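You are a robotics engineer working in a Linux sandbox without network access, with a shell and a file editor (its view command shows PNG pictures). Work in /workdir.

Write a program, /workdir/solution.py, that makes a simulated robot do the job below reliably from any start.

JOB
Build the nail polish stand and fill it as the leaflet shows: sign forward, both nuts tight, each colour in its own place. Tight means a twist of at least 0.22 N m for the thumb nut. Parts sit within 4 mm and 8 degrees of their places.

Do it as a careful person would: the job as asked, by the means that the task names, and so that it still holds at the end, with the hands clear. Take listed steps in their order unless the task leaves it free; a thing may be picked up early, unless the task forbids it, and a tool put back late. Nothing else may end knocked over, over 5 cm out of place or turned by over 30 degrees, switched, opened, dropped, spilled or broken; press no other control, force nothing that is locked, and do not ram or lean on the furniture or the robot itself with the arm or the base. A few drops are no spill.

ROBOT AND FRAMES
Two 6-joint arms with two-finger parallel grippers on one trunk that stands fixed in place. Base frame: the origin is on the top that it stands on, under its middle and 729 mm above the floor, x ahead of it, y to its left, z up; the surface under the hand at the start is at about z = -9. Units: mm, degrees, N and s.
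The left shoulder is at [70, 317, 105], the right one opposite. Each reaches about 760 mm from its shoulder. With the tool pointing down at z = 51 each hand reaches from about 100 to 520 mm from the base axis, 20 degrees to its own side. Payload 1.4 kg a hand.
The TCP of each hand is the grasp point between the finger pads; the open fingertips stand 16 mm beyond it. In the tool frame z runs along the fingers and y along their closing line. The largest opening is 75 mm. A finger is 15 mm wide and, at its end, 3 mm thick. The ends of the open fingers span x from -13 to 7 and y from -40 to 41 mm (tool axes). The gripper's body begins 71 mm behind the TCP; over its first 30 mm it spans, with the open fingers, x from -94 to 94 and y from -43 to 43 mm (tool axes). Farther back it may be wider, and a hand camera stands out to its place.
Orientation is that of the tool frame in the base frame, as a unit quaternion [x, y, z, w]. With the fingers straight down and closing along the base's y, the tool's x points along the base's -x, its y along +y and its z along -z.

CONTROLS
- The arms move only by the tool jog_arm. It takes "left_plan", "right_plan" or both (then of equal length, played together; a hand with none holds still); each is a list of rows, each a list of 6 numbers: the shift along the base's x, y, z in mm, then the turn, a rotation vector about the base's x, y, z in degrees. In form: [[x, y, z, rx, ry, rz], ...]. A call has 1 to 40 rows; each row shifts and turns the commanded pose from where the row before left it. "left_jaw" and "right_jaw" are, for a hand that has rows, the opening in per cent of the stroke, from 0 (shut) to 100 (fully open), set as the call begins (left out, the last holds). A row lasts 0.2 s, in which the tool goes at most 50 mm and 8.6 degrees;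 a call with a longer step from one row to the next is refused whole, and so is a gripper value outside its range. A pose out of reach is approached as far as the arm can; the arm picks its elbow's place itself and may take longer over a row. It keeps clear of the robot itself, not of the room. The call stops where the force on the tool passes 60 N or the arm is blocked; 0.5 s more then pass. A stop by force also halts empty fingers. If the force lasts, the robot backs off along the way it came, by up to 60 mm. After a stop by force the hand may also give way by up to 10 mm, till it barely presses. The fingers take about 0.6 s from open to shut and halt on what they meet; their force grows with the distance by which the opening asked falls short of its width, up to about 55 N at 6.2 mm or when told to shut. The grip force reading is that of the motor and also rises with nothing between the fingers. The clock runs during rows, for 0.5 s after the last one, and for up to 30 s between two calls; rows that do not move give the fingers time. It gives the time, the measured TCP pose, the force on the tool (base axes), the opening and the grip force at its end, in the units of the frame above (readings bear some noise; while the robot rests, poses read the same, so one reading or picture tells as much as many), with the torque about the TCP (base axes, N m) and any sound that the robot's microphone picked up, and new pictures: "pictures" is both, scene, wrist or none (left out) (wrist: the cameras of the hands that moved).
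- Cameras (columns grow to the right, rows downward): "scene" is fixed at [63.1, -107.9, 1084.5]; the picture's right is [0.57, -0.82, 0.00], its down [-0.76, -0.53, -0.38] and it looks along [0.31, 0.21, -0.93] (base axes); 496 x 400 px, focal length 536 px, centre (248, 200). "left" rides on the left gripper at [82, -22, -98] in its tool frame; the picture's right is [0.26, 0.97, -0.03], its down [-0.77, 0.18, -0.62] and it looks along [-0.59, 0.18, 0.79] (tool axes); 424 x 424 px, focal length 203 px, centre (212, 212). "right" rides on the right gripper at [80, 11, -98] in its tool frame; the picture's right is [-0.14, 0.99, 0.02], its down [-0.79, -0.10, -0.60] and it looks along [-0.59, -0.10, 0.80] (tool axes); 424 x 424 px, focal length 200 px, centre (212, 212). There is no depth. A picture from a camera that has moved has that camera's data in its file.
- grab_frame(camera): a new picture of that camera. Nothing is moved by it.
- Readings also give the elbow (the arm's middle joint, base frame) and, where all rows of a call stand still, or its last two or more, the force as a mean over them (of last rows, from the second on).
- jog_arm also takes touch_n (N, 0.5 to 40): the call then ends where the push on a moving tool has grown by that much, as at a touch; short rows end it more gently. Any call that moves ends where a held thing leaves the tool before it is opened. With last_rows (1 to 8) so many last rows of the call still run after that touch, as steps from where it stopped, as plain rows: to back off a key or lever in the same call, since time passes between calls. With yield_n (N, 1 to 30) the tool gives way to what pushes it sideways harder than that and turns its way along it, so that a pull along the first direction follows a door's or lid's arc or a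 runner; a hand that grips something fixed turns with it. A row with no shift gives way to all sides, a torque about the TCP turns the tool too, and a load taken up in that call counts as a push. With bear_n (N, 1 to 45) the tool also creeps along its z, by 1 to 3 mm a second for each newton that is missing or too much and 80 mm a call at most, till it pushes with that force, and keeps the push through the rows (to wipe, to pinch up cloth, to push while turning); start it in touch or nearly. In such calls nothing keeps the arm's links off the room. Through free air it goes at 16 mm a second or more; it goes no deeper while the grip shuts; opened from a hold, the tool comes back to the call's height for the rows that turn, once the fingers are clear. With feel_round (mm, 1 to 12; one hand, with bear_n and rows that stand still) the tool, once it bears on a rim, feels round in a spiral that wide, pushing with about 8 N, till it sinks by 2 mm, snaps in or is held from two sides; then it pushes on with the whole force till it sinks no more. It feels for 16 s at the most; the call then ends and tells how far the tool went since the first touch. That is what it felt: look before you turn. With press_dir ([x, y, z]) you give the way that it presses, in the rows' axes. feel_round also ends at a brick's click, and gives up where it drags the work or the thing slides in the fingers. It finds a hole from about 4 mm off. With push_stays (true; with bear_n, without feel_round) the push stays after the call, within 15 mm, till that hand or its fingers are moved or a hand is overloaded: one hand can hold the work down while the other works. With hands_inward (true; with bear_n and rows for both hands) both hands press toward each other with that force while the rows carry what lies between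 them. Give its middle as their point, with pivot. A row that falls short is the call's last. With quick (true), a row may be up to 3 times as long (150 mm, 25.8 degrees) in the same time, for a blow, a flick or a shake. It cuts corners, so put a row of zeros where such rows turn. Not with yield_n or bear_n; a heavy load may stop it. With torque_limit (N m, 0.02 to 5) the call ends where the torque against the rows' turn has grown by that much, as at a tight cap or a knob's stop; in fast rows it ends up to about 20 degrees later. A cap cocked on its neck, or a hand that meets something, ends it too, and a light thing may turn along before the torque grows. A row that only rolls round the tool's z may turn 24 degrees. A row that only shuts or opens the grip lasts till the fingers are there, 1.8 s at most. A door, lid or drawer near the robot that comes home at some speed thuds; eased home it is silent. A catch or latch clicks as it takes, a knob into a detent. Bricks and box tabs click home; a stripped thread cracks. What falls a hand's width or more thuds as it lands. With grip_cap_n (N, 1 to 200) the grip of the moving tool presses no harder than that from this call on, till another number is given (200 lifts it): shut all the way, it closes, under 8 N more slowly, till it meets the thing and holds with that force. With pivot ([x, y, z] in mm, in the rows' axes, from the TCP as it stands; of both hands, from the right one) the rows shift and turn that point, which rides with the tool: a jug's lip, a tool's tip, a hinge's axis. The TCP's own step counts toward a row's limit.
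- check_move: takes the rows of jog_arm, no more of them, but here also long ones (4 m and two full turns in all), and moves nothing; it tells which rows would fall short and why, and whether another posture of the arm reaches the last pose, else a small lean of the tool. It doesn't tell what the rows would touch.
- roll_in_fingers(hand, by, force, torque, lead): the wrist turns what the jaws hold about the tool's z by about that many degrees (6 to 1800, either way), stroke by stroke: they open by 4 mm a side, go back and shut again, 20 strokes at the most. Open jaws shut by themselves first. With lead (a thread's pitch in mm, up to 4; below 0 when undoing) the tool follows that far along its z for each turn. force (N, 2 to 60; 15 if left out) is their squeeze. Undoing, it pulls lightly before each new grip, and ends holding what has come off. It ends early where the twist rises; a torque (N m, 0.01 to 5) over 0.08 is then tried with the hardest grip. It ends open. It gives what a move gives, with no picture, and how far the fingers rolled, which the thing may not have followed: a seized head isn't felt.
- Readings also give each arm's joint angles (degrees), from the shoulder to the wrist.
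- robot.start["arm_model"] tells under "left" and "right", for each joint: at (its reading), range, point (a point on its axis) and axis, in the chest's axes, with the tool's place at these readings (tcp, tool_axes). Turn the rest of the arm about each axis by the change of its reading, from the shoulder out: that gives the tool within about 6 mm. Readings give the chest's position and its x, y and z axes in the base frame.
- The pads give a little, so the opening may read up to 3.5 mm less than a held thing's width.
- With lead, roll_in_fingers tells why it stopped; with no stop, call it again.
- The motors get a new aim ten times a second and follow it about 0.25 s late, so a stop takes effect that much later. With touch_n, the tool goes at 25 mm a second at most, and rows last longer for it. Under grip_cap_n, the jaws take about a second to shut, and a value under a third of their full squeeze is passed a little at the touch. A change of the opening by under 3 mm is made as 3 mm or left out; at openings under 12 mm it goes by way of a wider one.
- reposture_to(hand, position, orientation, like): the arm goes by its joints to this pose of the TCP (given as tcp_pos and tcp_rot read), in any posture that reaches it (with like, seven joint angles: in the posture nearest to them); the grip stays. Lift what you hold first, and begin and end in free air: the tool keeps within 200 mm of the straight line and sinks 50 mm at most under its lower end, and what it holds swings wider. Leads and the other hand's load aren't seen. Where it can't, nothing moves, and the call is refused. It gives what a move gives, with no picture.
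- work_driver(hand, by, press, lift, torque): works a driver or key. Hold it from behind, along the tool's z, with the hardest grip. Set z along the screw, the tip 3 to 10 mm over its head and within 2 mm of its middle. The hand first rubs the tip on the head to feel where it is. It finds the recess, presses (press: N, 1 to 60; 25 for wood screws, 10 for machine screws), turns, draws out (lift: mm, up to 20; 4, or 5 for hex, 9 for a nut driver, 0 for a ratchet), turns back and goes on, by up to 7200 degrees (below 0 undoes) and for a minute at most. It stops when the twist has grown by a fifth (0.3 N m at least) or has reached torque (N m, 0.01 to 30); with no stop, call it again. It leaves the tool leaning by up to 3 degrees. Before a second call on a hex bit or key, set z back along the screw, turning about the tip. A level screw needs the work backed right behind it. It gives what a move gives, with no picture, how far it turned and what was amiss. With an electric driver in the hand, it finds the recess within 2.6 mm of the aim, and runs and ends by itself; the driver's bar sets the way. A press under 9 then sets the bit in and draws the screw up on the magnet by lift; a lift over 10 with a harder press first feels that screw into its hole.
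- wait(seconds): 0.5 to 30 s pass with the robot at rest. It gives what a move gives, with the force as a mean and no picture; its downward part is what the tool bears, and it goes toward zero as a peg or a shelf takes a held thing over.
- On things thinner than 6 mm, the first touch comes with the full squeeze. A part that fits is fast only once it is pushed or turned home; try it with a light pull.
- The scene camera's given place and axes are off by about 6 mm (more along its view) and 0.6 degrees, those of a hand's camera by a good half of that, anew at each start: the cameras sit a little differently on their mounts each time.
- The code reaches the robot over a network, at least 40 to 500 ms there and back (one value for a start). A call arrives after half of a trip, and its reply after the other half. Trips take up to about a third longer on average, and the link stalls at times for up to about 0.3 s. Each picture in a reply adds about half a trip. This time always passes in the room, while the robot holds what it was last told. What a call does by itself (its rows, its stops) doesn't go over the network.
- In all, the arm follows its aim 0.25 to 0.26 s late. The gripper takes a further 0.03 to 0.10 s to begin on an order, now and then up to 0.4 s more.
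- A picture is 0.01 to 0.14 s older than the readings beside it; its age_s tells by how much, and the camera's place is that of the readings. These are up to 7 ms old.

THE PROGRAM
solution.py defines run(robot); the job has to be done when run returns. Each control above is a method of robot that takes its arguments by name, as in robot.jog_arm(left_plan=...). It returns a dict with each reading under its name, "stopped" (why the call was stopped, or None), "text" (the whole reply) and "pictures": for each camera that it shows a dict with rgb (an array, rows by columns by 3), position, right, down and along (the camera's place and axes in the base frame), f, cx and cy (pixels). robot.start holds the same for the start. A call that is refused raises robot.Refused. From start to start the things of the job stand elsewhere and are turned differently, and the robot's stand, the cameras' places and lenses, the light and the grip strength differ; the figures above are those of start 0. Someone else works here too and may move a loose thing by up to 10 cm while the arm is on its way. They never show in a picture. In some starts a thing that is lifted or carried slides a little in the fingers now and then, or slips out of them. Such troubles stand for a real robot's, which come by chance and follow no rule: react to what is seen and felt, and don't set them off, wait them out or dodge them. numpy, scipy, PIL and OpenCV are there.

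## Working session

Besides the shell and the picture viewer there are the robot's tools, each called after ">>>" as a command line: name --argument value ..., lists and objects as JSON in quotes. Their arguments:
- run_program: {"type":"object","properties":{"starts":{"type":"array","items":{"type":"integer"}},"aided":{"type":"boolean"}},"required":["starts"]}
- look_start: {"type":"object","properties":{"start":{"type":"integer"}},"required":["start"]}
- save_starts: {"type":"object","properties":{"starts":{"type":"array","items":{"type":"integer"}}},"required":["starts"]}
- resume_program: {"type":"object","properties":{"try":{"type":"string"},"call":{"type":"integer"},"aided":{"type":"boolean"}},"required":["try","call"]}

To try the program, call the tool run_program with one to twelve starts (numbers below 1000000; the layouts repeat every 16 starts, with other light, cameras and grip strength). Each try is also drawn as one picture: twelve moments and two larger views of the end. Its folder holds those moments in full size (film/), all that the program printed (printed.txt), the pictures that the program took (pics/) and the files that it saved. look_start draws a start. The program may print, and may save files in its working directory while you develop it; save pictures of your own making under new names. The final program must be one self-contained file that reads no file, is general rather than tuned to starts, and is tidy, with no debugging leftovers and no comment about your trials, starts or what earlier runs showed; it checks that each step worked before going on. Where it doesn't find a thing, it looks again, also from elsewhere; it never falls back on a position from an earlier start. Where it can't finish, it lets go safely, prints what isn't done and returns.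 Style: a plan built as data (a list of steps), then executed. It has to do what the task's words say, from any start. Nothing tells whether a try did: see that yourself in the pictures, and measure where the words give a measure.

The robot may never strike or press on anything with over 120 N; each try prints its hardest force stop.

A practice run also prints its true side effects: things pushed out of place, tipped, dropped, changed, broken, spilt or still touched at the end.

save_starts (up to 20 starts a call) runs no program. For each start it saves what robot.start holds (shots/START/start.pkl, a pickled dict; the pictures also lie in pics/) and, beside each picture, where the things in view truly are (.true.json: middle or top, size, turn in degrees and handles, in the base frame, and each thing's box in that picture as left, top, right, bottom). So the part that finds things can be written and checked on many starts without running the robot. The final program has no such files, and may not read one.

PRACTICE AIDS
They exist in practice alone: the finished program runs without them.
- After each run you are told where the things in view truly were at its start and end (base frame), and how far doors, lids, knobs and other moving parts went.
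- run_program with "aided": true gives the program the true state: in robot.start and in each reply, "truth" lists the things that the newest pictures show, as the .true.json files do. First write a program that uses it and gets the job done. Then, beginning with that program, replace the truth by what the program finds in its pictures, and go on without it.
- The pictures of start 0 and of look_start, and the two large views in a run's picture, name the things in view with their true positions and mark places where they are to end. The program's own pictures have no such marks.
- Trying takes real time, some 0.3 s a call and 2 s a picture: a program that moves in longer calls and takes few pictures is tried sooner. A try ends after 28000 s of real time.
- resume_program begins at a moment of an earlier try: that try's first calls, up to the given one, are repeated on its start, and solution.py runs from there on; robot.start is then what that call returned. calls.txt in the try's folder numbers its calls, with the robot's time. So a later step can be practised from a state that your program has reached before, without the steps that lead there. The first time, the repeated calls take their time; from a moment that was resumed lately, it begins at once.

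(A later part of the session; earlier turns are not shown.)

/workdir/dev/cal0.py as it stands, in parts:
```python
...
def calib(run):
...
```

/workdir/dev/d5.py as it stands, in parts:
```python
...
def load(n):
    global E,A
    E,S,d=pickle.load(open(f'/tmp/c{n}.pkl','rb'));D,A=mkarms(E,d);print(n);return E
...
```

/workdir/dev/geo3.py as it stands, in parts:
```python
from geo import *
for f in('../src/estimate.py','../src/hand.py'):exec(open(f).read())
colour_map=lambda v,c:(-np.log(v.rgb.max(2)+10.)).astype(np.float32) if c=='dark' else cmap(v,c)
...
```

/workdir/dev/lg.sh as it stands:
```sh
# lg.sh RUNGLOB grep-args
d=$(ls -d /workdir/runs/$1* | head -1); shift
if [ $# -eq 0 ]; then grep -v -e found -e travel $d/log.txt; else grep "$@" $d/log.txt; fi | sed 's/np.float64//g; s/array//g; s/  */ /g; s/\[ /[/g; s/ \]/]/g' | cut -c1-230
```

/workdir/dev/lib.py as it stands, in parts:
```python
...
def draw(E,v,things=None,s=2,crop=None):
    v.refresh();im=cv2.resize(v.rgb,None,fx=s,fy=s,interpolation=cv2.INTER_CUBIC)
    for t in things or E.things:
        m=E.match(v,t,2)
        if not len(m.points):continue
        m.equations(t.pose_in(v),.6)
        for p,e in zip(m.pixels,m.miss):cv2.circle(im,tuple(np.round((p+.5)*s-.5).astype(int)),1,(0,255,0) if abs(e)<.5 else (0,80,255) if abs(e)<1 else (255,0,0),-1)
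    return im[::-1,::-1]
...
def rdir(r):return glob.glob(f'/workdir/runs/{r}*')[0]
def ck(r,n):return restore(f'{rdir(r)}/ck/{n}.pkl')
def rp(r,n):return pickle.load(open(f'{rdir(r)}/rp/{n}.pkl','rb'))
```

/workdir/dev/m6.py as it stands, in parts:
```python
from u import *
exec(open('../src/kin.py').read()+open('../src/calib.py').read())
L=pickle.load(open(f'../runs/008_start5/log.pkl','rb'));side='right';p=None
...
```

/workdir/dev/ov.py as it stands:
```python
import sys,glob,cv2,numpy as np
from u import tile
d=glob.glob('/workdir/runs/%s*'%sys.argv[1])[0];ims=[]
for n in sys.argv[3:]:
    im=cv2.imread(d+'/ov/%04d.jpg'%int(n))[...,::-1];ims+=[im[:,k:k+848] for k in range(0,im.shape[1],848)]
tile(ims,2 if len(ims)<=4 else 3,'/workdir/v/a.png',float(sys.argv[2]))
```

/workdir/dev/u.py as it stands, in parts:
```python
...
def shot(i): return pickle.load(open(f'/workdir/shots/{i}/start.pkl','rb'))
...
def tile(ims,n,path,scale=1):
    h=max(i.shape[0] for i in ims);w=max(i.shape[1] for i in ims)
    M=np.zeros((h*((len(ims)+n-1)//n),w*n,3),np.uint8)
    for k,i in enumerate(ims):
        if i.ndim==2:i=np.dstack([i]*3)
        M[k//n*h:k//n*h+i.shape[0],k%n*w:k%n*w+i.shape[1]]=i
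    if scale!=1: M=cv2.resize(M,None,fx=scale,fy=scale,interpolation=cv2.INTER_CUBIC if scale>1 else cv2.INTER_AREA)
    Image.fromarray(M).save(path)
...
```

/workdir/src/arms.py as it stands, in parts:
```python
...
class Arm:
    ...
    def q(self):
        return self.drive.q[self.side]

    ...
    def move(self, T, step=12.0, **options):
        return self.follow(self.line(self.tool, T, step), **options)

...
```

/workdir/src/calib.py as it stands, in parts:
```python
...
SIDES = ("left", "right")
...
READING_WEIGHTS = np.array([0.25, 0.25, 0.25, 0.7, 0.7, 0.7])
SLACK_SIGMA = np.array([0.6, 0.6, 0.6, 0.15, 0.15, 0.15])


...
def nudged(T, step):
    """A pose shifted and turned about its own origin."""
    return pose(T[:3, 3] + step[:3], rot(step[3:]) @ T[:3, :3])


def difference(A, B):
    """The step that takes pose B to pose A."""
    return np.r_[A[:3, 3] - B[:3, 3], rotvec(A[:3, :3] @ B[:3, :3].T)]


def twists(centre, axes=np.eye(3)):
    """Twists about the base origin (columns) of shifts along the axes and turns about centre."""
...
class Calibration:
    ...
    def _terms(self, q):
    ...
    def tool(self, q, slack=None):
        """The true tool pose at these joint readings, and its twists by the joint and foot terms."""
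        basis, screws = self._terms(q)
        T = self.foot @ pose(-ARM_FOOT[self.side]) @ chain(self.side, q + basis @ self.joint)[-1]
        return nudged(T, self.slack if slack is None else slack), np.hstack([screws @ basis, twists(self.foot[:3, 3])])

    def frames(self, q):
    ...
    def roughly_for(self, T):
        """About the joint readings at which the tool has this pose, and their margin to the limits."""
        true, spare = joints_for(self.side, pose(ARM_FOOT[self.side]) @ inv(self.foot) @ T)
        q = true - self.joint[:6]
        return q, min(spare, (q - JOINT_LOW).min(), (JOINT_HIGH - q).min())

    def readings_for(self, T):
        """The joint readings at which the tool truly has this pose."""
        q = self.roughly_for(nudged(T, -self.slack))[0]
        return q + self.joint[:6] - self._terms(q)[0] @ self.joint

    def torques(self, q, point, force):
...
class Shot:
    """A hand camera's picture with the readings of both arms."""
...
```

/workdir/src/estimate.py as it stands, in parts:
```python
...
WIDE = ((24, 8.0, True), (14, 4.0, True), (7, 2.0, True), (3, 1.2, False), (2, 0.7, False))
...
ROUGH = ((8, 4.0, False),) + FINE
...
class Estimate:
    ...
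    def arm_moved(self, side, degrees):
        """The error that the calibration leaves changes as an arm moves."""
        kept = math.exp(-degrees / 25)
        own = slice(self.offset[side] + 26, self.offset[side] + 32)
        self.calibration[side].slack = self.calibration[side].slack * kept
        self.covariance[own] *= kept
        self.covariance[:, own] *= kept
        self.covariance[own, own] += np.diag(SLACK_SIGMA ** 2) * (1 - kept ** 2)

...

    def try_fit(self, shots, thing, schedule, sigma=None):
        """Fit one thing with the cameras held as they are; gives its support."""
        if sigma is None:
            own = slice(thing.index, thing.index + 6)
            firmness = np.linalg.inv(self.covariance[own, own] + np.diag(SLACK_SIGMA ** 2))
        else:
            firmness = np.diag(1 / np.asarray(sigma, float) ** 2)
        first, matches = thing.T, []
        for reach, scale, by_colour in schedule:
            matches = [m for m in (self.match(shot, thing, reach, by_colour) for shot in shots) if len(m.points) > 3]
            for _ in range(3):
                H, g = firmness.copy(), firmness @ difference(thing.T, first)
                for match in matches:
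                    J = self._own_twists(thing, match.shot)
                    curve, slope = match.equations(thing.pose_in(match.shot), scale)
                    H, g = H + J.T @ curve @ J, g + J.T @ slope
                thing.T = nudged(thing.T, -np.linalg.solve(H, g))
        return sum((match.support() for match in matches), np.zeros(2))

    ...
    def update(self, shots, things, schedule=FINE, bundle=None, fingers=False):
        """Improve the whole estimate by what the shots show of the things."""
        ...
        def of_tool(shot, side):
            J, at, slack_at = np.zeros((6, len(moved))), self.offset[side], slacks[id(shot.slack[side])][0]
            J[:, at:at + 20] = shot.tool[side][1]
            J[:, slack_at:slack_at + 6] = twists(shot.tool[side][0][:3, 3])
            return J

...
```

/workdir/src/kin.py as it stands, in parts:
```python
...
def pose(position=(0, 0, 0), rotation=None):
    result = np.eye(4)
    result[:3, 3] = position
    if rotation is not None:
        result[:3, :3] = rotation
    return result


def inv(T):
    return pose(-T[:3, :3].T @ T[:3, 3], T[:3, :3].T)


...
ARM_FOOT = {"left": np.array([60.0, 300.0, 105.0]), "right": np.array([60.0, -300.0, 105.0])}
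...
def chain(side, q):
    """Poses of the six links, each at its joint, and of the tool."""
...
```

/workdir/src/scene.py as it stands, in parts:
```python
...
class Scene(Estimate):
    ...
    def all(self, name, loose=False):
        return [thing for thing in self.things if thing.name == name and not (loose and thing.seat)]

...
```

```bash
cd /workdir && grep -l -e feel_round -e bear_n runs/*/calls.txt runs/*/replies.txt dev/*.py 2>/dev/null; grep -h -e feel_round -e bear_n runs/*/calls.txt | cut -c1-250 | head -20; ls runs/011_start101 runs/015_start101; sh dev/lg.sh 011 | head -70; cat dev/q3.py
```

```text
runs/011_start101:
calls.txt
ck
film
film.png
log.txt
ov
pics
printed.txt
replies.txt
solution.py

runs/015_start101:
calls.txt
ck
film
film.png
log.txt
ov
pics
printed.txt
replies.txt
solution.py
1 2 >> left joints allow a turn about the tool's z of: [120.0, -120.0] | right joints allow a turn about the tool's z of: [120.0, -120.0]
2 6 >> left joints allow a turn about the tool's z of: [170.0, -80.0] | right joints allow a turn about the tool's z of: [160.0, -110.0]
3 8 >> left joints allow a turn about the tool's z of: [210.0, -30.0] | right joints allow a turn about the tool's z of: [180.0, -60.0]
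4 12 >> left joints allow a turn about the tool's z of: [80.0, -20.0] | right joints allow a turn about the tool's z of: [240.0, -10.0]
5 17 >> left joints allow a turn about the tool's z of: [100.0, -140.0] | right joints allow a turn about the tool's z of: [70.0, -180.0]
6 20 >> left joints allow a turn about the tool's z of: [40.0, -210.0] | right joints allow a turn about the tool's z of: [20.0, -220.0]
7 24 >> left joints allow a turn about the tool's z of: [50.0, -190.0] | right joints allow a turn about the tool's z of: [120.0, -120.0]
8 27 >> left joints allow a turn about the tool's z of: [120.0, -120.0] | right joints allow a turn about the tool's z of: [210.0, -30.0]
9 30 >> left joints allow a turn about the tool's z of: [190.0, -60.0] | right joints allow a turn about the tool's z of: [110.0, -150.0]
10 33 >> left joints allow a turn about the tool's z of: [220.0, -20.0] | right joints allow a turn about the tool's z of: [50.0, -190.0]
11 38 >> left joints allow a turn about the tool's z of: [130.0, -120.0] | right joints allow a turn about the tool's z of: [140.0, -100.0]
12 41 >> left joints allow a turn about the tool's z of: [170.0, -70.0] | right joints allow a turn about the tool's z of: [210.0, -40.0]
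13 45 >> left joints allow a turn about the tool's z of: [20.0, -220.0] | right joints allow a turn about the tool's z of: [120.0, -130.0]
13 45 CHECKPOINT cpu 13
13 45 STEP side (0, -100, 0)
13 45 hops [('right', (3.2), ([22., 0., 50.]), ([0.64, 0. , -0.77]), ([0., -100., 0.]))]
14 61 >> right joints allow a turn about the tool's z of: [150.0, -80.0]
14 61 track side [-0.46 0.05 0.37 0.16 0.33 0.13] ['si191/221', 'ba98/101']
14 61 settle [-0.58 0.37 0.6 -0.1 -0.18 0.1] [-0.32 0.71 -0.9 -0.44 0.74 0.27]
15 64 >> right joints allow a turn about the tool's z of: [150.0, -90.0]
15 64 track side [-0.61 -0.27 0.15 -0.2 0.12 -0.05] ['si161/198', 'ba69/76']
15 64 settle [0.01 -0.27 -0.37 0.1 0.03 -0.08] [-0.33 0.7 0.14 -0.09 0.72 -0.16]
16 65 >> right joints allow a turn about the tool's z of: [150.0, -90.0]
16 65 gripped 5.00 51.10 [0.01 -0.57 -1.43 0.46 0.18 -0.32]
17 67 >> right joints allow a turn about the tool's z of: [150.0, -90.0]
17 67 track side [-2.08 -0.32 -0.67 0.1 -0.84 -0.47] ['si89/114', 'ba25/63']
17 67 CHECKPOINT cpu 14
18 73 >> right joints allow a turn about the tool's z of: [50.0, -190.0]
19 77 >> left joints allow a turn about the tool's z of: [80.0, -160.0]
20 77 >> left joints allow a turn about the tool's z of: [80.0, -160.0] | right joints allow a turn about the tool's z of: [50.0, -190.0]
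20 77 track side [0.78 -0.14 0.93 -0.02 0.86 0.27] ['si156/199', 'ba447/470']
20 77 miss [-0.66 -0.38 24.23 -0.7 -0.89 20.57]
21 79 >> right joints allow a turn about the tool's z of: [50.0, -190.0]
21 79 settle [0.18 0.1 -0.05 0.11 -0.22 0.02 -0.04 -0.01 -0.04] [0.31 -0.79 0.16 -0.37 -0.71 -0.19]
22 80 >> left joints allow a turn about the tool's z of: [80.0, -160.0] | right joints allow a turn about the tool's z of: [50.0, -190.0]
22 80 track side [-0.06 -0.07 0.02 0.02 -0.04 0.02] ['si160/203', 'ba410/444']
22 80 miss [0.23 0.04 18.13 0.23 -0.61 18.24]
22 80 settle [0.23 -0.01 0.41 0.09 -0.64 0.46 -0.06 -0. -0.08] [0.33 -0.77 0.18 -0.39 -0.71 -0.22]
23 80 >> right joints allow a turn about the tool's z of: [50.0, -190.0]
23 80 asked [-0. -0. 0.24 -0.39 0.14 0.27] got [0.16 0.01 0.2 -0.43 -0.01 0.03]
23 80 settle [-0.12 1.23 0.07 -0.16 1.05 0.2 -0.01 -0.04 -0.02] [0.17 -0.78 0.23 -0.35 0.31 0.41]
24 81 >> right joints allow a turn about the tool's z of: [50.0, -190.0]
24 81 asked [-0. -0. 0.11 -0. -0.18 0.17] got [0.06 0.06 0.14 -0.1 -0.33 0.32]
24 81 settle [0.14 -0.29 -0.36 0.21 0.04 0.03 -0.15 -0.09 0.04] [0.11 -0.85 0.19 -0.25 -0.41 0.25]
25 82 >> right joints allow a turn about the tool's z of: [50.0, -190.0]
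25 82 asked [-0. -0.07 -0. 0.07 0.04 -0.18] got [-0.03 -0.13 0.09 0.36 0.26 -0.11]
25 82 settle [-1.54 -1.37 -0.22 -1.49 -1.12 -0.17 -0.16 0.02 0.03] [0.13 -0.79 0.11 0. 0.24 -0.21]
26 83 >> right joints allow a turn about the tool's z of: [50.0, -190.0]
26 83 asked [-0. -0. -0. -0.38 -0.17 -0.07] got [-0.04 0.04 -0.04 -0.54 -0.15 -0.26]
26 83 settle [0.81 1.19 -0.19 0.71 0.76 0.19 -0. -0.12 -0.05] [0.18 -0.83 0.15 -0.37 -0.65 -0.02]
27 84 >> right joints allow a turn about the tool's z of: [50.0, -190.0]
27 84 asked [-0. -0. -0. 0.2 0.07 0.21] got [-0.01 -0.14 0.24 -0.03 0.11 0.34]
27 84 settle [-0.23 -0.33 -0.27 -0.17 -0.07 -0.01 -0.07 -0.07 0.03] [0.18 -0.68 -0.09 0.4 0.18 0.23]
28 84 >> right joints allow a turn about the tool's z of: [50.0, -190.0]
28 84 asked [-0. -0. -0. -0. -0.04 -0.17] got [0.05 -0.07 0.09 -0.08 -0.14 -0.02]
28 84 settle [-0.11 -0.43 -0.27 -0.06 -0.19 0.13 -0.07 -0.11 0.03] [0.13 -0.61 -0.18 0.48 -0.6 -0.31]
29 85 >> right joints allow a turn about the tool's z of: [50.0, -190.0]
29 85 asked [-0. -0. -0. -0. -0. -0.18] got [-0.03 0.08 -0.09 0.15 -0.06 -0.13]
29 85 settle [0.14 -0.56 -0.32 0.11 -0.66 0.09 -0.09 -0.11 -0.01] [0.16 -0.69 -0.09 0.33 -0.53 -0.36]
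30 86 >> right joints allow a turn about the tool's z of: [50.0, -190.0]
30 86 asked [-0. -0. -0. -0.09 0.13 -0.] got [0.05 -0.04 0.03 -0.07 0.33 0.06]
30 86 aligned [-1.03 0. 16.5 -1.04 0.36 16.87]
31 88 >> right joints allow a turn about the tool's z of: [50.0, -190.0]
31 88 down [0.08 1.5 15.17 0.07 1.89 15.09]
32 91 >> right joints allow a turn about the tool's z of: [50.0, -190.0]
32 91 circled 2 [-0.02 4.23 14.95 -0.02 4.98 16.]
33 94 >> right joints allow a turn about the tool's z of: [50.0, -190.0]
33 94 circled 3.50 [0.5 4.08 15.28 0.5 4.48 15.98]
34 98 >> right joints allow a turn about the tool's z of: [50.0, -190.0]
34 98 circled 5 [2.36 2.71 15.03 2.36 3.1 16.33]
from lib import *
def pic(run,name):
    p=json.load(open(f'{rdir(run)}/pics/{name}.json'));p['rgb']=np.array(Image.open(f'{rdir(run)}/pics/{name}.png'))[...,:3];return p
for run,L in(('015',((14,'021'),(17,'025'))),('011',((14,'021'),(15,'023'),(17,'025'),(20,'030'),(22,'033'),(36,'050'),(41,'056'),(58,'077'),(79,'101'),(86,'109'),(93,'117'),(94,'118'),(96,'121'),(103,'128'),(105,'131'),(115,'142')))):
    R=replies(run)
    for n,name in L:
        w,=ck(run,13);E=w.scene;d=R[n];d['pictures']={'right':pic(run,name+'_right')}
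        c=E.calibration['right'];c.slack=np.zeros(6);E.covariance=np.diag(np.full(len(E.covariance),1e-6));E.covariance[32:38,32:38]=np.eye(6)*.3**2
        j0=c.joint.copy();v=Shot(d,'right',E.calibration);sd=sorted(E.all('side'),key=lambda t:t.T[0,3])
        if n>17 or (run,n)==('011',17):E.things.remove(sd[0])
        if n>96:E.things.remove(sd[1])
        s=E.update([v],E.things,ROUGH);print(run,n,(c.joint-j0)[:6],np.sqrt(np.diag(E.covariance))[32:38],v.q['right'].round(),c._terms(v.q['right'])[0][:,6:10].sum(1)[1:5],sum(s.values()).round())
print(j0)
```

```bash
cd /workdir && sh dev/lg.sh 011 | grep -v -e '>>' -e asked -e settle | sed -n '14,70p' | cut -c1-160; sh dev/lg.sh 015 | cut -c1-200| tail -22; cd dev; python q3.py 2>&1 | cut -c1-170
```

```text
31 88 down [0.08 1.5 15.17 0.07 1.89 15.09]
32 91 circled 2 [-0.02 4.23 14.95 -0.02 4.98 16.]
33 94 circled 3.50 [0.5 4.08 15.28 0.5 4.48 15.98]
34 98 circled 5 [2.36 2.71 15.03 2.36 3.1 16.33]
35 101 circled 7 [2.74 2.63 15.07 2.74 1.97 16.18]
36 102 track side [-0.1 -0.02 -0.61 0.09 0.23 -0.2] ['si177/205', 'ba386/417']
36 102 miss [2.76 2.57 16.28 2.76 1.95 16.88]
41 106 track side [0.05 0.04 -0.16 0.01 -0.14 0.11] ['si170/205', 'ba390/445']
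41 106 miss [-0.67 -0.11 17.23 -0.67 -0.32 18.24]
49 113 aligned [0.64 1.29 17.63 0.64 1.49 18.34]
50 115 down [0.81 0.98 15.34 0.81 0.58 16.06]
51 118 circled 2 [1.45 2.64 15.55 1.45 2.25 16.54]
52 121 circled 3.50 [1.25 3.31 15.57 1.25 3.54 16.19]
53 124 circled 5 [3.28 2.55 15.61 3.28 2.95 16.52]
54 128 circled 7 [3.77 0.29 13.95 3.75 -0.31 16.33]
55 128 track side [-0.24 -0.12 0.05 -0.05 0.01 -0.18] ['si150/180', 'ba401/448']
55 128 miss [4.19 -0.05 14.67 4.17 0.18 17.02]
58 131 track side [0.09 0.05 0. 0.05 0.07 0.06] ['si164/203', 'ba380/447']
58 131 miss [0.08 0.31 17.74 0.08 0.19 17.49]
66 138 aligned [1.02 -1.16 16.86 1.02 -0.6 17.04]
67 140 down [1.48 1.75 16.4 1.47 2.11 17.43]
68 143 circled 2 [0.48 3.21 16.04 0.48 3.24 16.99]
69 146 circled 3.50 [1.99 3.62 15.8 1.99 3.74 16.98]
70 149 circled 5 [2.22 2.94 15.63 2.22 2.54 16.79]
71 153 circled 7 [2.85 0.71 15.39 2.83 0.44 17.3]
72 153 track side [0.18 -0.09 -0.03 0.08 0.32 0.05] ['si157/198', 'ba395/436']
72 153 miss [2.79 0.74 15.7 2.78 0.15 16.72]
79 159 track side [0.03 0.03 0.05 -0.08 -0.05 0.07] ['si164/205', 'ba393/444']
79 159 miss [0.54 0.01 17.9 0.53 0.64 18.89]
84 163 aligned [0.02 0.17 16.56 0.02 0. 17.11]
85 165 down [1.35 -0.82 10.04 1.35 -0.8 10.81]
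86 166 track side [0.41 0.38 -1.18 -0.14 0.39 0.41] ['si96/132', 'ba419/451']
86 166 miss [-0.2 0.43 10.97 -0.2 -0.16 10.54]
87 169 home [-0.73 0.64 0.71 -0.73 0.41 0.55] allow a turn about the tool's z of: [50.0, -190.0]
chest position: [-0.0, -0.1, 104.9]
chest axes: [[1.0, 0.0, 0.0], [0.0, 1.0, 0.0], [0.0, 0.0, 1.0]]
88 171 pressed [-0.23 0.41 0.04 -0.23 0.45 0.16] turn about the tool's z of: [50.0, -190.0]
chest position: [-0.0, -0.1, 104.9]
chest axes: [[1.0, 0.0, 0.0001], [0.0, 1.0, 0.0], [-0.0001, 0.0, 1.0]]
90 173 track side [-0.11 -0.21 0.67 0.32 0.02 -0.39] ['si94/135', 'ba437/473']
90 173 miss [0.17 0.05 -0.03 0.17 0.09 0.13]
93 178 track side [1.14 -0.28 0.28 0.02 -0.2 0.21] ['si150/194', 'ba105/106']
93 178 released True [1.14 -0.28 0.28 0.02 -0.2 0.21]
93 178 CHECKPOINT cpu 16
93 178 STEP side (0, 100, 0)
93 178 hops [('right', (3.3), ([22., 0., 50.]), ([0.77, 0. , -0.64]), ([-25.11, 11.07, -0.])), ('left', (3.3), ([22., 0., 50.]), ([0.64, 0. , -0.77]), ([0., 100
94 184 track side [-1. 0.08 0.38 0.14 0.34 0.11] ['si143/175', 'ba51/81']
96 188 track side [-1.89 -1.75 0.22 -0.53 0.12 -0.04] ['si99/125', 'ba36/58']
102 193 gripped 5.00 51.10 [0.36 1.61 3.35 1.1 -0.77 -0.03]
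103 195 track side [-0.08 -0.22 2. 0.01 -0.18 -0.66] ['si92/106', 'ba71/95']
103 195 CHECKPOINT cpu 18
105 206 track side [-0.4 -0.36 0.35 0.26 -0.17 -0.49] ['si80/109', 'ba123/157', 'si44/55']
112 213 set down [0.95 2.77 1.14 0.69 -0.33 -0.19]
115 217 LOST side [-0.76 -1.13 0.24 -0.08 -0.07 -0.52] [73.52 233.43]
115 217 released False [0. 0. 0. 0. 0. 0.]
117 226 LOST side [-0.74 -1.58 -0.19 -0.16 -0.19 0.37] [52.75 216.05]
117 226 Traceback (most recent call last):
13 45 CHECKPOINT cpu 15
13 45 STEP side (0, 100, 0)
13 45 hops [('right', (3.2), ([22., 0., 50.]), ([0.64, 0. , -0.77]), ([0., -100., 0.])), ('left', (2.7), ([22., 0., 50.]), ([0.64, 0. , -0.77]), ([0., 100., 0.]))]
14 64 track side [-0.83 -0.09 0.56 0.15 0.29 0.23] ['si192/215', 'ba103/104']
14 64 settle [0.88 0.83 11.9 0.54 -1.33 0.17]
15 65 settle [-1.74 -0.55 -3.3 -0.28 0.44 -0.41]
16 67 settle [-0.23 0.43 0.08 -0.14 -0.02 -0.07]
17 70 LOST side [-1.3 0.78 -0.16 -0.16 0.31 1.25] [79.46 210.43]
17 70 Traceback (most recent call last):
 File "solution.py", line 1810, in run
 log('STEP',name,seat);w.place(name,seat);checkpoint(w)
 ~~~~~~~^^^^^^^^^^^
 File "solution.py", line 1753, in place
 self.take(thing, hop)
 ~~~~~~~~~^^^^^^^^^^^^
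 File "solution.py", line 1666, in take
 raise Failed("the %s is not between the fingers" % thing.name)
<run_path>.Failed: the side is not between the fingers

015 14 [-0.01 -0.03  0.3  -0.44  0.02  0.15] [0.02 0.09 0.17 0.13 0.04 0.03] [ 39.  40. -35. -40.  26.  31.] [11.22  5.91  1.12 -0.24] [748. 834.]
015 17 [-0.18 -0.12  0.09  0.15 -0.26 -0.44] [0.02 0.07 0.14 0.14 0.06 0.03] [ 39.  41. -21. -53.  26.  30.] [11.34  5.99  1.1  -0.24] [359. 592.]
011 14 [ 0.09 -0.06  0.24 -0.29 -0.19  0.13] [0.02 0.08 0.17 0.13 0.05 0.03] [ 39.  41. -35. -39.  26.  31.] [11.28  5.9   1.1  -0.24] [706. 823.]
011 15 [ 0.01  0.03 -0.12 -0.21 -0.12  0.15] [0.01 0.06 0.11 0.11 0.04 0.02] [ 39.  41. -20. -55.  26.  30.] [11.36  5.97  1.09 -0.25] [458. 565.]
011 17 [ 0.13  0.09  0.16 -0.22 -0.27 -0.02] [0.02 0.09 0.17 0.16 0.05 0.03] [ 39.  41. -24. -49.  27.  30.] [11.34  5.97  1.08 -0.25] [397. 459.]
011 20 [-0.04  0.44 -0.32  0.07 -0.15 -0.13] [0.04 0.05 0.1  0.09 0.08 0.05] [ 56.  18.   4. -38. -33. -64.] [8.08 5.54 0.67 0.35] [539. 648.]
011 22 [-0.09  0.49 -0.34  0.1  -0.1  -0.17] [0.04 0.05 0.09 0.09 0.07 0.05] [ 57.  18.   5. -40. -35. -64.] [8.05 5.54 0.68 0.36] [537. 647.]
011 36 [-0.15  0.4  -0.37  0.13  0.   -0.06] [0.04 0.05 0.1  0.1  0.07 0.05] [ 57.  18.   6. -41. -35. -64.] [8.06 5.56 0.71 0.36] [501. 645.]
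011 41 [-0.05  0.45 -0.38  0.13 -0.09 -0.14] [0.04 0.05 0.09 0.09 0.07 0.05] [ 57.  18.   6. -40. -35. -64.] [8.02 5.54 0.69 0.37] [513. 634.]
011 58 [-0.09  0.4  -0.41  0.16 -0.1  -0.15] [0.04 0.05 0.09 0.09 0.07 0.05] [ 57.  18.   6. -40. -35. -64.] [8.06 5.54 0.68 0.36] [514. 648.]
011 79 [-0.11  0.38 -0.35  0.13 -0.05 -0.17] [0.04 0.05 0.09 0.09 0.07 0.05] [ 57.  17.   6. -41. -35. -63.] [8.02 5.55 0.7  0.37] [505. 635.]
011 86 [ 0.11  0.45 -0.37  0.09 -0.13 -0.16] [0.04 0.04 0.09 0.09 0.07 0.05] [ 57.  18.   8. -42. -35. -64.] [8.03 5.53 0.69 0.37] [492. 607.]
011 93 [ 0.24  0.34 -0.18  0.04 -0.1  -0.19] [0.05 0.07 0.12 0.1  0.08 0.05] [ 57.  17.  -4. -30. -35. -63.] [7.93 5.59 0.71 0.37] [549. 641.]
011 94 [ 0.06 -0.04  0.15 -0.09 -0.14  0.14] [0.02 0.12 0.21 0.15 0.06 0.03] [ 31.  53. -53. -40.  36.  34.] [12.39  5.87  1.19 -0.3 ] [472. 592.]
011 96 [-0.16  0.12  0.02 -0.28  0.03  0.14] [0.02 0.09 0.16 0.14 0.04 0.03] [ 31.  52. -33. -57.  37.  34.] [12.51  6.03  1.15 -0.31] [314. 376.]
011 103 [-0.06 -0.02  0.01  0.04 -0.48 -0.02] [0.05 0.12 0.21 0.15 0.08 0.07] [ 31.  50. -36. -53.  37.  34.] [12.35  6.05  1.17 -0.31] [305. 379.]
011 105 [ 0.01  0.28 -0.09 -0.27 -0.41  0.14] [0.04 0.09 0.13 0.12 0.09 0.04] [ 62.  22.   6. -74. -19. -20.] [9.16 6.15 1.35 0.15] [357. 461.]
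011 115 [ 0.    0.44 -0.13 -0.32 -0.36  0.04] [0.03 0.04 0.1  0.11 0.07 0.04] [ 66.  12.  16. -74. -20. -23.] [7.85 6.14 1.34 0.16] [474. 588.]
[-0.02  0.1  -0.38 -1.11 -1.91  0.04  0.05  0.07  0.5   0.47  0.15  0.14  0.15  0.09]
```

```bash
cd /workdir && python - <<'E'
import re
p='src/calib.py';s=open(p).read()
s=s.replace('''SLACK_SIGMA = np.array([0.6, 0.6, 0.6, 0.15, 0.15, 0.15])
''','''# The joint errors that the calibration leaves, and the share of them that outlasts a small move.
SLACK_SIGMA = np.array([0.15, 0.15, 0.15, 0.17, 0.18, 0.2])
SLACK_KEPT = np.array([0.3, 0.95, 0.95, 0.9, 0.7, 0.6])
''')
s=s.replace('''        T = self.foot @ pose(-ARM_FOOT[self.side]) @ chain(self.side, q + basis @ self.joint)[-1]
        return nudged(T, self.slack if slack is None else slack), np.hstack([screws @ basis, twists(self.foot[:3, 3])])
''','''        true = q + basis @ self.joint + (self.slack if slack is None else slack)
        T = self.foot @ pose(-ARM_FOOT[self.side]) @ chain(self.side, true)[-1]
        return T, np.hstack([screws @ basis, twists(self.foot[:3, 3]), screws])
''').replace('its twists by the joint and foot terms','its twists by the joint, foot and slack terms')
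s=s.replace('''        q = self.roughly_for(nudged(T, -self.slack))[0]
        return q + self.joint[:6] - self._terms(q)[0] @ self.joint
''','''        q = self.roughly_for(T)[0]
        return q + self.joint[:6] - self._terms(q)[0] @ self.joint - self.slack * SLACK_KEPT
''')
open(p,'w').write(s)
p='src/estimate.py';s=open(p).read()
s=s.replace('''        kept = math.exp(-degrees / 25)
''','''        kept = SLACK_KEPT * math.exp(-degrees / 40)
''').replace('''        self.covariance[own] *= kept
''','''        self.covariance[own] *= kept[:, None]
''').replace('np.diag(SLACK_SIGMA ** 2) * (1 - kept ** 2)','np.diag(SLACK_SIGMA ** 2 * (1 - kept ** 2))')
s=s.replace('''            J[:, at:at + 20] = shot.tool[side][1]
            J[:, slack_at:slack_at + 6] = twists(shot.tool[side][0][:3, 3])
''','''            J[:, np.r_[at:at + 20, slack_at:slack_at + 6]] = shot.tool[side][1]
''')
s=s.replace('''    def try_fit(self, shots, thing, schedule, sigma=None):''','''    def try_fit(self, shots, thing, schedule, sigma):''').replace('''        if sigma is None:
            own = slice(thing.index, thing.index + 6)
            firmness = np.linalg.inv(self.covariance[own, own] + np.diag(SLACK_SIGMA ** 2))
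        else:
            firmness = np.diag(1 / np.asarray(sigma, float) ** 2)
''','''        firmness = np.diag(1 / np.asarray(sigma, float) ** 2)
''')
open(p,'w').write(s)
E
cat dev/d1.py dev/ex6.py; cat dev/u.py | head -50
```

```text
from lib import *
for n in map(int,sys.argv[1:]):
    L=slog(n);E=Scene(L[0]);A,_=mkarms(E,L[0]);S=[];t0=time.process_time()
    for d in L[1:]:
        A._note(d)
        if d.get('pictures'):S+=[Shot(d,s,E.calibration) for s in SIDES]
    E.calibrate(S)
    ok=[E.find(S,k,*a) for k,a in(('side',()),('sign',()),('shelf',()),('nut',(((-112,-370),(218,-110)),)),('bottle',(((-112,60),(218,330)),)))]
    print(n,ok,len(E.things),'t %.1f'%(time.process_time()-t0),flush=True)
    for v in S:v.maps={}
    pickle.dump((E,S,L[-1]),open(f'/tmp/c{n}.pkl','wb'))
import pickle
SURVEY = {"left": ((35, -17, 6, -10, 12, 38), (36, -2, -6, -8, 22, 78), (50, 4, -14, -8, -8, 95), (32, -6, -2, -22, -10, -15), (50, -16, 3, -8, -25, -70),
                   (19, 0, -6, -15, -40, -62), (0, -35, 15, -8, 0, 0), (-21, -8, -1, -10, 32, 56), (-8, -2, -10, -10, -12, 88), (-36, -14, 0, -8, 0, 6),
                   (-42, -4, -3, -20, 25, 45), (4, -12, -2, -8, 14, -88)),
          "right": ((-20, -30, 12, -8, 4, 15), (-35, -5, -3, -14, 30, 50), (-38, 4, -14, -8, -8, 95), (-9, -8, 0, -15, -24, -45), (15, -4, -8, -8, 12, -88), (4, 3, -11, -22, 0, 0),
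                    (-18, -10, 2, -8, 40, 78), (35, -26, 9, -8, -6, -16), (40, -3, -4, -15, -35, -60), (26, -4, -2, -27, 13, 20),
                    (22, -2, -9, -8, -5, 75), (45, -11, -2, -10, -2, -5))}
class Rec:
    def __init__(s,r):s.r=r;s.start=r.start;s.log=[r.start]
    def jog_arm(s,**k):d=s.r.jog_arm(**k);s.log.append(d);return d
def run(robot):
    robot=Rec(robot);E=Estimate(robot.start);A=Arms(robot,E)
    paths={}
    for s in SIDES:
        T=tool_at(s,A.q[s]);out=unit((T[:3,3]-ARM_FOOT[s])*(1,1,0));way=[A.q[s]]
        for z,lean in((170,14),(225,28)):way.append(joints_for(s,pose((*T[:2,3],z),rot(cross(out,EZ)*lean)@T[:3,:3]))[0])
        paths[s]=paced(s,way)
    A.play(paths)
    for k in range(12):
        A.play({s:paced(s,[A.command[s],np.array(SURVEY[s][k],float)]) for s in SIDES},look=SIDES)
    pickle.dump(robot.log,open('log.pkl','wb'))
import pickle,json,numpy as np,cv2
from PIL import Image
np.set_printoptions(precision=2,suppress=True,linewidth=160)
def shot(i): return pickle.load(open(f'/workdir/shots/{i}/start.pkl','rb'))
def ray(p,u,v): 
    d=np.array(p['along'])+np.array(p['right'])*(u-p['cx'])/p['f']+np.array(p['down'])*(v-p['cy'])/p['f']; return np.array(p['position']),d
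def hit(p,u,v,z):
    o,d=ray(p,u,v); return o+d*(z-o[2])/d[2]
def tile(ims,n,path,scale=1):
    h=max(i.shape[0] for i in ims);w=max(i.shape[1] for i in ims)
    M=np.zeros((h*((len(ims)+n-1)//n),w*n,3),np.uint8)
    for k,i in enumerate(ims):
        if i.ndim==2:i=np.dstack([i]*3)
        M[k//n*h:k//n*h+i.shape[0],k%n*w:k%n*w+i.shape[1]]=i
    if scale!=1: M=cv2.resize(M,None,fx=scale,fy=scale,interpolation=cv2.INTER_CUBIC if scale>1 else cv2.INTER_AREA)
    Image.fromarray(M).save(path)
def proj(v,P):
    L=(P-v['C'][:3,3])@v['C'][:3,:3];return L[...,:2]/np.maximum(L[...,2:],1e-3)*v['f']+211.5
def ortho(V,o,a,b,ra,rb,s=5,n=1,skip=0,grid=10,both=False):
    o,a,b=map(np.array,(o,a,b));A,B=np.meshgrid(np.arange(ra[0],ra[1],1/s),np.arange(rb[1],rb[0],-1/s));P=o+A[...,None]*a+B[...,None]*b
    nn=np.cross(a,b);sc=[]
    for v in V:
        p=P[::20,::20];uv=proj(v,p);d=v['C'][:3,3]-p;r=np.linalg.norm(d,axis=-1);c=d@nn/r
        if both:c=abs(c)
        sc.append((((uv>0)&(uv<[424,215])).all(-1)).mean()**3*np.mean(c/r**2))
    ims=[cv2.remap(V[i]['rgb'],proj(V[i],P).astype(np.float32),None,cv2.INTER_CUBIC) for i in np.argsort(sc)[::-1][skip:skip+n]]
    im=np.median(ims,0).astype(np.uint8)
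    for x in range(int(np.ceil(ra[0]/grid))*grid,ra[1],grid):
        c=int((x-ra[0])*s);im[::6,c]=(0,255,255);cv2.putText(im,str(x),(c+1,10),0,.35,(0,0,255))
    for y in range(int(np.ceil(rb[0]/grid+.01))*grid,rb[1],grid):
        c=int((rb[1]-y)*s);im[c,::6]=(0,255,255);cv2.putText(im,str(y),(0,c-1),0,.35,(0,0,255))
    return im
def crops(V,p,half,n=8,size=260,minv=230):
    p=np.array(p,float);c=[]
    for v in V:
        uv=proj(v,p);d=np.linalg.norm(v['C'][:3,3]-p)
        if (uv>15).all() and uv[0]<409 and uv[1]<minv:c.append((d/v['f'],v))
    c.sort(key=lambda a:a[0]);ims=[]
    for _,v in c[:n]:
        z=p-v['C'][:3,3];z/=np.linalg.norm(z);a=np.cross(z,[0,0,1]);a/=np.linalg.norm(a);b=np.cross(a,z)
        g=np.linspace(-half,half,size);A,B=np.meshgrid(g,-g);im=cv2.remap(v['rgb'],proj(v,p+A[...,None]*a+B[...,None]*b).astype(np.float32),None,cv2.INTER_CUBIC)
        for t in range(-int(half//5)*5,int(half),5):
            k=int((t+half)/2/half*(size-1));im[-6:,k]=(0,255,255);im[k,:6]=(0,255,255)
        cv2.putText(im,'el%d'%np.degrees(np.arcsin(-z[2])),(8,12),0,.4,(0,0,255));ims.append(im)
    return ims
import glob
def slog(n): return pickle.load(open(glob.glob(f'/workdir/runs/0[01][09]_start{n}/log.pkl')[0],'rb'))
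```

```bash
cd /workdir/dev && (python d1.py 96 97 98 99 100 101 102 103 > /tmp/o1 & python d1.py 104 105 106 107 108 109 110 111 >/tmp/o2; wait; cat /tmp/o1 /tmp/o2) && cat > q4.py <<'E'
from lib import *
X=[];Y=[];P=[];Q=[];TQ=[]
for n in range(96,112):
    E,S,_=pickle.load(open(f'/tmp/c{n}.pkl','rb'))
    for s in SIDES:
        V=[v for v in S if v.side==s];c=E.calibration[s];P.append(np.r_[c.joint,difference(c.foot,pose(ARM_FOOT[s]))])
        for a,b in zip(V,V[1:]):X.append(np.sign(b.q[s]-a.q[s])*(abs(b.q[s]-a.q[s])>1.5));Y.append(b.slack[s]);TQ.append(c._terms(b.q[s])[0][:,6:10].sum(1))
X,Y,P,TQ=map(np.array,(X,Y,P,TQ));np.set_printoptions(precision=3)
print('sd',Y.std(0));k=(X*Y).sum(0)/(X*X).sum(0);print('k',k,'rest',(Y-k*X).std(0))
print(P.mean(0));print(P.std(0));print(P[::2].mean(0)[14:],P[1::2].mean(0)[14:])
print('per-arm k1,k6',(X*Y).reshape(32,11,6).mean(1)[:,[0,5]].T)
print('by view left',Y.reshape(16,2,11,6).mean(0)[0].T)
E
python q4.py
```

```text
96 [True, True, True, True, True] 21 t 12.6
97 [True, True, True, True, True] 21 t 12.3
98 [True, True, True, True, True] 21 t 12.2
99 [True, True, True, True, True] 21 t 12.8
100 [True, True, True, True, True] 21 t 12.4
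101 [True, True, True, True, True] 21 t 12.6
102 [True, True, True, True, True] 21 t 12.4
103 [True, True, True, True, True] 21 t 13.0
104 [True, True, False, True, True] 20 t 12.2
105 [True, True, True, True, False] 20 t 12.5
106 [True, True, True, True, False] 20 t 12.3
107 [True, True, True, True, True] 21 t 12.6
108 [True, True, True, True, True] 21 t 11.7
109 [True, True, True, True, False] 20 t 13.2
110 [True, True, True, True, True] 21 t 12.3
111 [True, True, True, True, True] 21 t 12.8
sd [0.042 0.017 0.017 0.025 0.051 0.022]
k [-0.019 -0.004  0.002  0.    -0.006  0.005] rest [0.036 0.017 0.016 0.025 0.051 0.022]
[ 0.116 -0.117 -0.063 -0.67  -0.051  0.124  0.046  0.059  0.383  0.519  0.148  0.149  0.148  0.1    0.284 -0.032 -0.491 -0.044 -0.643  0.001]
[0.398 0.299 0.31  2.278 1.398 2.233 0.008 0.006 0.05  0.067 0.004 0.004 0.005 0.039 5.547 1.775 1.597 0.122 0.293 0.004]
[ 1.883  0.691 -1.609  0.004 -0.692  0.002] [-1.316 -0.754  0.627 -0.092 -0.594 -0.   ]
per-arm k1,k6 [[-0.027 -0.011 -0.032 -0.005 -0.024 -0.008 -0.033 -0.007 -0.028 -0.016 -0.033 -0.006 -0.027 -0.003 -0.03  -0.008 -0.032 -0.006 -0.03  -0.009 -0.031 -0.007 -0.037 -0.008 -0.035 -0.008 -0.021 -0.006 -0.006 -0.013 -0.035
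  -0.009]
 [ 0.013  0.005  0.008  0.004  0.007 -0.005  0.002  0.009  0.009  0.006  0.004  0.007  0.006  0.005  0.    -0.005  0.003  0.003  0.005 -0.003 -0.002  0.001  0.008  0.013  0.003  0.008  0.005  0.005  0.002  0.009  0.012
  -0.001]]
by view left [[-0.016 -0.014  0.042 -0.021  0.041  0.011  0.    -0.026  0.004  0.007 -0.153]
 [-0.001 -0.007  0.002 -0.001  0.009  0.    -0.004 -0.     0.002  0.001  0.007]
 [-0.005 -0.003 -0.009  0.013 -0.001  0.003 -0.004 -0.011  0.005  0.005 -0.022]
 [-0.015  0.002 -0.017  0.033 -0.012  0.005 -0.003 -0.026  0.006  0.006 -0.026]
 [-0.041 -0.021  0.051 -0.021  0.048  0.02   0.003 -0.037  0.002  0.002 -0.073]
 [ 0.025 -0.002 -0.008 -0.003  0.002  0.001  0.    -0.011  0.005  0.007 -0.031]]
```

```bash
cd /workdir/dev && python ov.py 015 0.8 14 17 && python - <<'E'
import json,glob,collections
S=collections.defaultdict(set)
for f in glob.glob('/workdir/shots/*/pics/*.true.json'):
    d=json.load(open(f));d=d if isinstance(d,list) else d.get('things',d)
    for t in d:S[t['name'].rstrip('0123456789 _')].add(tuple(t.get('size',())))
for k,v in S.items():print(k,sorted(v)[:8],len(v))
E
```

```text
stepped side [(6.0, 150.0, 164.0)] 1
polish shelf [(222.0, 42.0, 11.0)] 1
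header sign [(222.0, 18.0, 42.0)] 1
display polish bottle [(28.0, 28.0, 69.0)] 1
```

View /workdir/v/a.png

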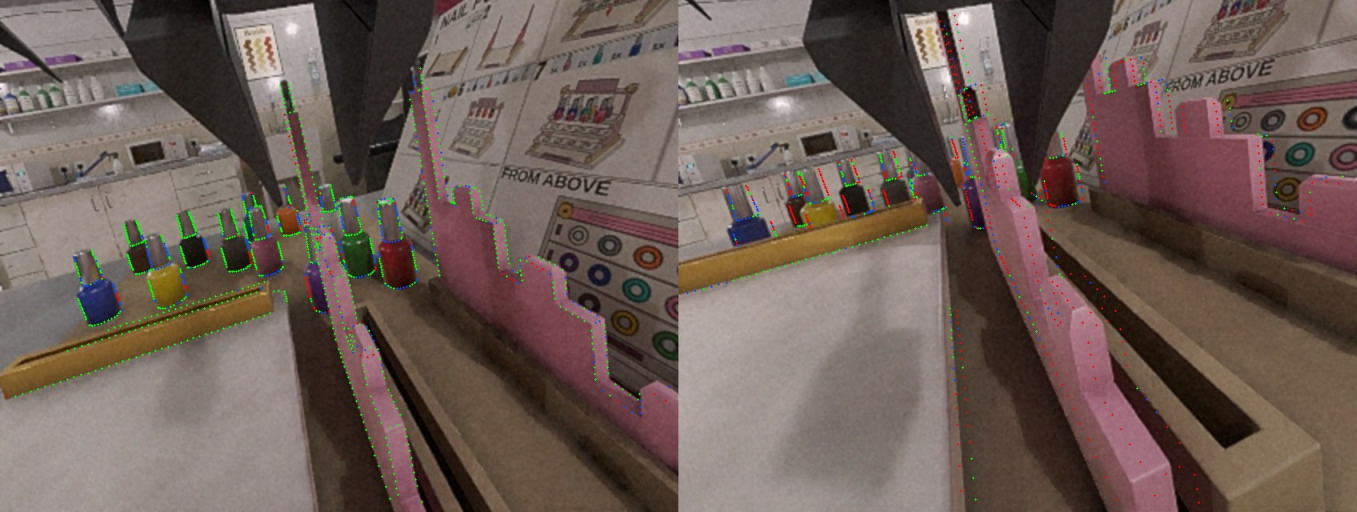

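```bash
cd /workdir/dev && grep -A16 -e '^#1[4-7] ' ../runs/015_start101/replies.txt | grep -e '^#' -e right_ | cut -c1-110 | grep -v -e elbow -e torque; ls ../runs/015_start101/pics | tail -8; cat ../runs/015_start101/pics/025_right.json | tr -d ' \n'; echo; cat ../runs/011_start101/pics/023_right.json | tr -d ' \n'; grep -A16 -e '^#15 ' ../runs/011_start101/replies.txt | grep -e right_tcp -e right_j
```

```text
#14 jog_arm {'right_jaw': 42.666666666666664, 'right_plan': 12, 'pictures': 'wrist'}
right_tcp_pos: [448.2, 81.4, 130.7]
right_tcp_rot: [-0.588, 0.724, 0.234, 0.275]
right_force: [-0.6, -0.9, 0.0]
right_width: 32.0
right_finger_force: 0.0
right_joint angles: [39.0, 40.2, 0.0, 55.0, 50.2, 64.1, -31.0]
#15 jog_arm {'right_plan': 5}
right_tcp_pos: [445.5, 80.1, 115.6]
right_tcp_rot: [-0.583, 0.733, 0.236, 0.26]
right_force: [0.3, 0.2, -0.5]
right_width: 32.0
right_finger_force: 0.1
right_joint angles: [39.0, 40.8, 0.0, 56.8, 49.3, 64.0, -30.2]
#16 jog_arm {'right_plan': 5}
right_tcp_pos: [447.1, 81.0, 119.0]
right_tcp_rot: [-0.586, 0.729, 0.236, 0.263]
right_force: [4.7, 3.9, 2.2]
right_width: 32.0
right_finger_force: 0.1
right_joint angles: [39.0, 41.1, 0.0, 55.7, 49.9, 64.0, -30.6]
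#17 jog_arm {'right_plan': 11, 'pictures': 'wrist'}
right_tcp_pos: [446.7, 82.4, 65.4]
right_tcp_rot: [-0.585, 0.729, 0.235, 0.267]
right_force: [1.2, -0.8, 1.3]
right_width: 32.0
right_finger_force: 0.0
right_joint angles: [39.1, 40.7, 0.0, 68.8, 36.7, 64.0, -30.5]
019_left.json
019_left.png
019_right.json
019_right.png
021_right.json
021_right.png
025_right.json
025_right.png
{"position":[405.0,-43.2,81.7],"right":[-0.8739,0.4162,0.251],"down":[0.2957,0.0455,0.9542],"along":[0.3857,0.9081,-0.1629],"f":194.7,"cx":212.0,"cy":212.0,"age_s":0.048}
{"position":[404.5,-44.6,73.0],"right":[-0.8698,0.4194,0.26],"down":[0.3055,0.044,0.9512],"along":[0.3875,0.9067,-0.1665],"f":194.7,"cx":212.0,"cy":212.0,"age_s":0.035}right_tcp_pos: [446.6, 80.9, 56.1]
right_tcp_rot: [-0.583, 0.731, 0.238, 0.263]
right_joint angles: [38.9, 41.0, 0.0, 70.3, 35.2, 63.7, -30.2]
```

```bash
cd /workdir/dev && cat > q5.py <<'E'
from lib import *
w,=ck('015',13);E=w.scene;d=rp('015',17)
c=E.calibration['right']
for k in E.calibration.values():k.slack=np.zeros(6)
E.covariance=np.diag(np.full(len(E.covariance),1e-6));E.covariance[58:64,58:64]=np.eye(6)*.8**2
v=Shot(d,'right',E.calibration);C0=v.camera
s=E.update([v],E.all('side'),WIDE[:3]);print(c.slack)
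s=E.update([v],E.things,ROUGH);print(c.slack,sum(s.values()),difference(v.camera,C0))
a=draw(E,v)[200:]
tile([a,cv2.imread(rdir('011')+'/ov/0015.jpg')[...,::-1]],2,'/workdir/v/a.png',.8)
E
python q5.py
```

```text
Traceback (most recent call last):
  File "/workdir/dev/q5.py", line 2, in <module>
    w,=ck('015',13);E=w.scene;d=rp('015',17)
                                ~~^^^^^^^^^^
  File "/workdir/dev/lib.py", line 37, in rp
    def rp(r,n):return pickle.load(open(f'{rdir(r)}/rp/{n}.pkl','rb'))
                                   ~~~~^^^^^^^^^^^^^^^^^^^^^^^^^^^^^^
FileNotFoundError: [Errno 2] No such file or directory: '/workdir/runs/015_start101/rp/17.pkl'
```

View /workdir/v/a.png

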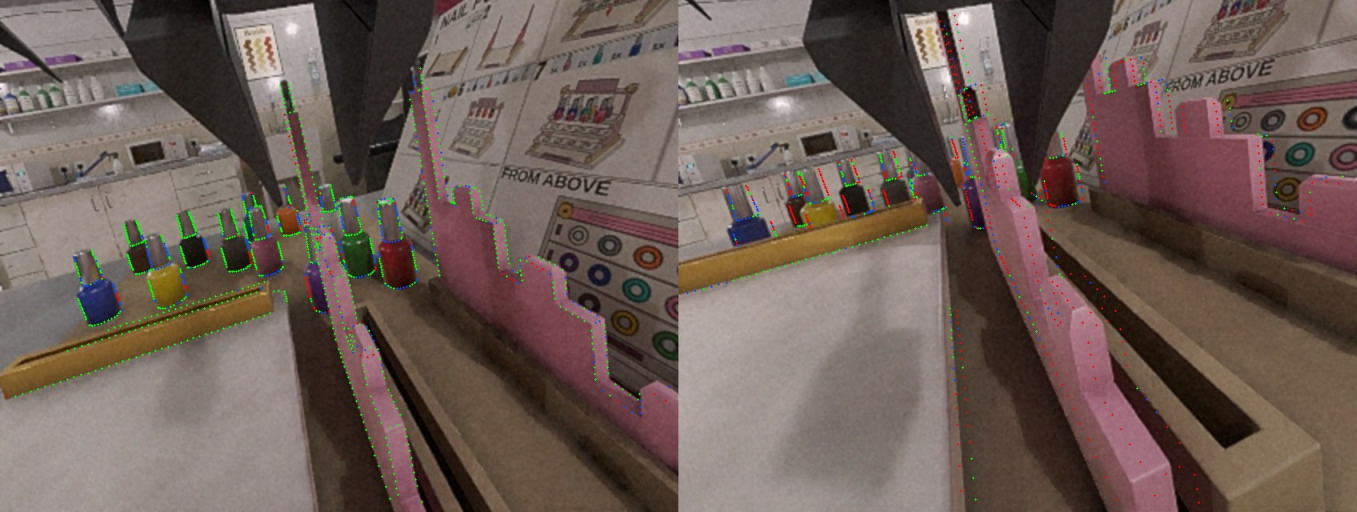

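```bash
cd /workdir/dev && cat >> lib.py <<'E'
def pic(run,name):
    p=json.load(open(f'{rdir(run)}/pics/{name}.json'));p['rgb']=np.array(Image.open(f'{rdir(run)}/pics/{name}.png'))[...,:3];return p
E
sed -i "s/d=rp('015',17)/d=replies('015')[17];d['pictures']={'right':pic('015','025_right')}/" q5.py && python q5.py
```

```text
[-0.27  0.17  0.1  -0.67  0.    0.04]
[-0.29  0.12  0.02 -0.38  0.02  0.22] [492.25 602.01] [ 2.7  -1.18 -1.05  0.13 -0.31 -0.11]
```

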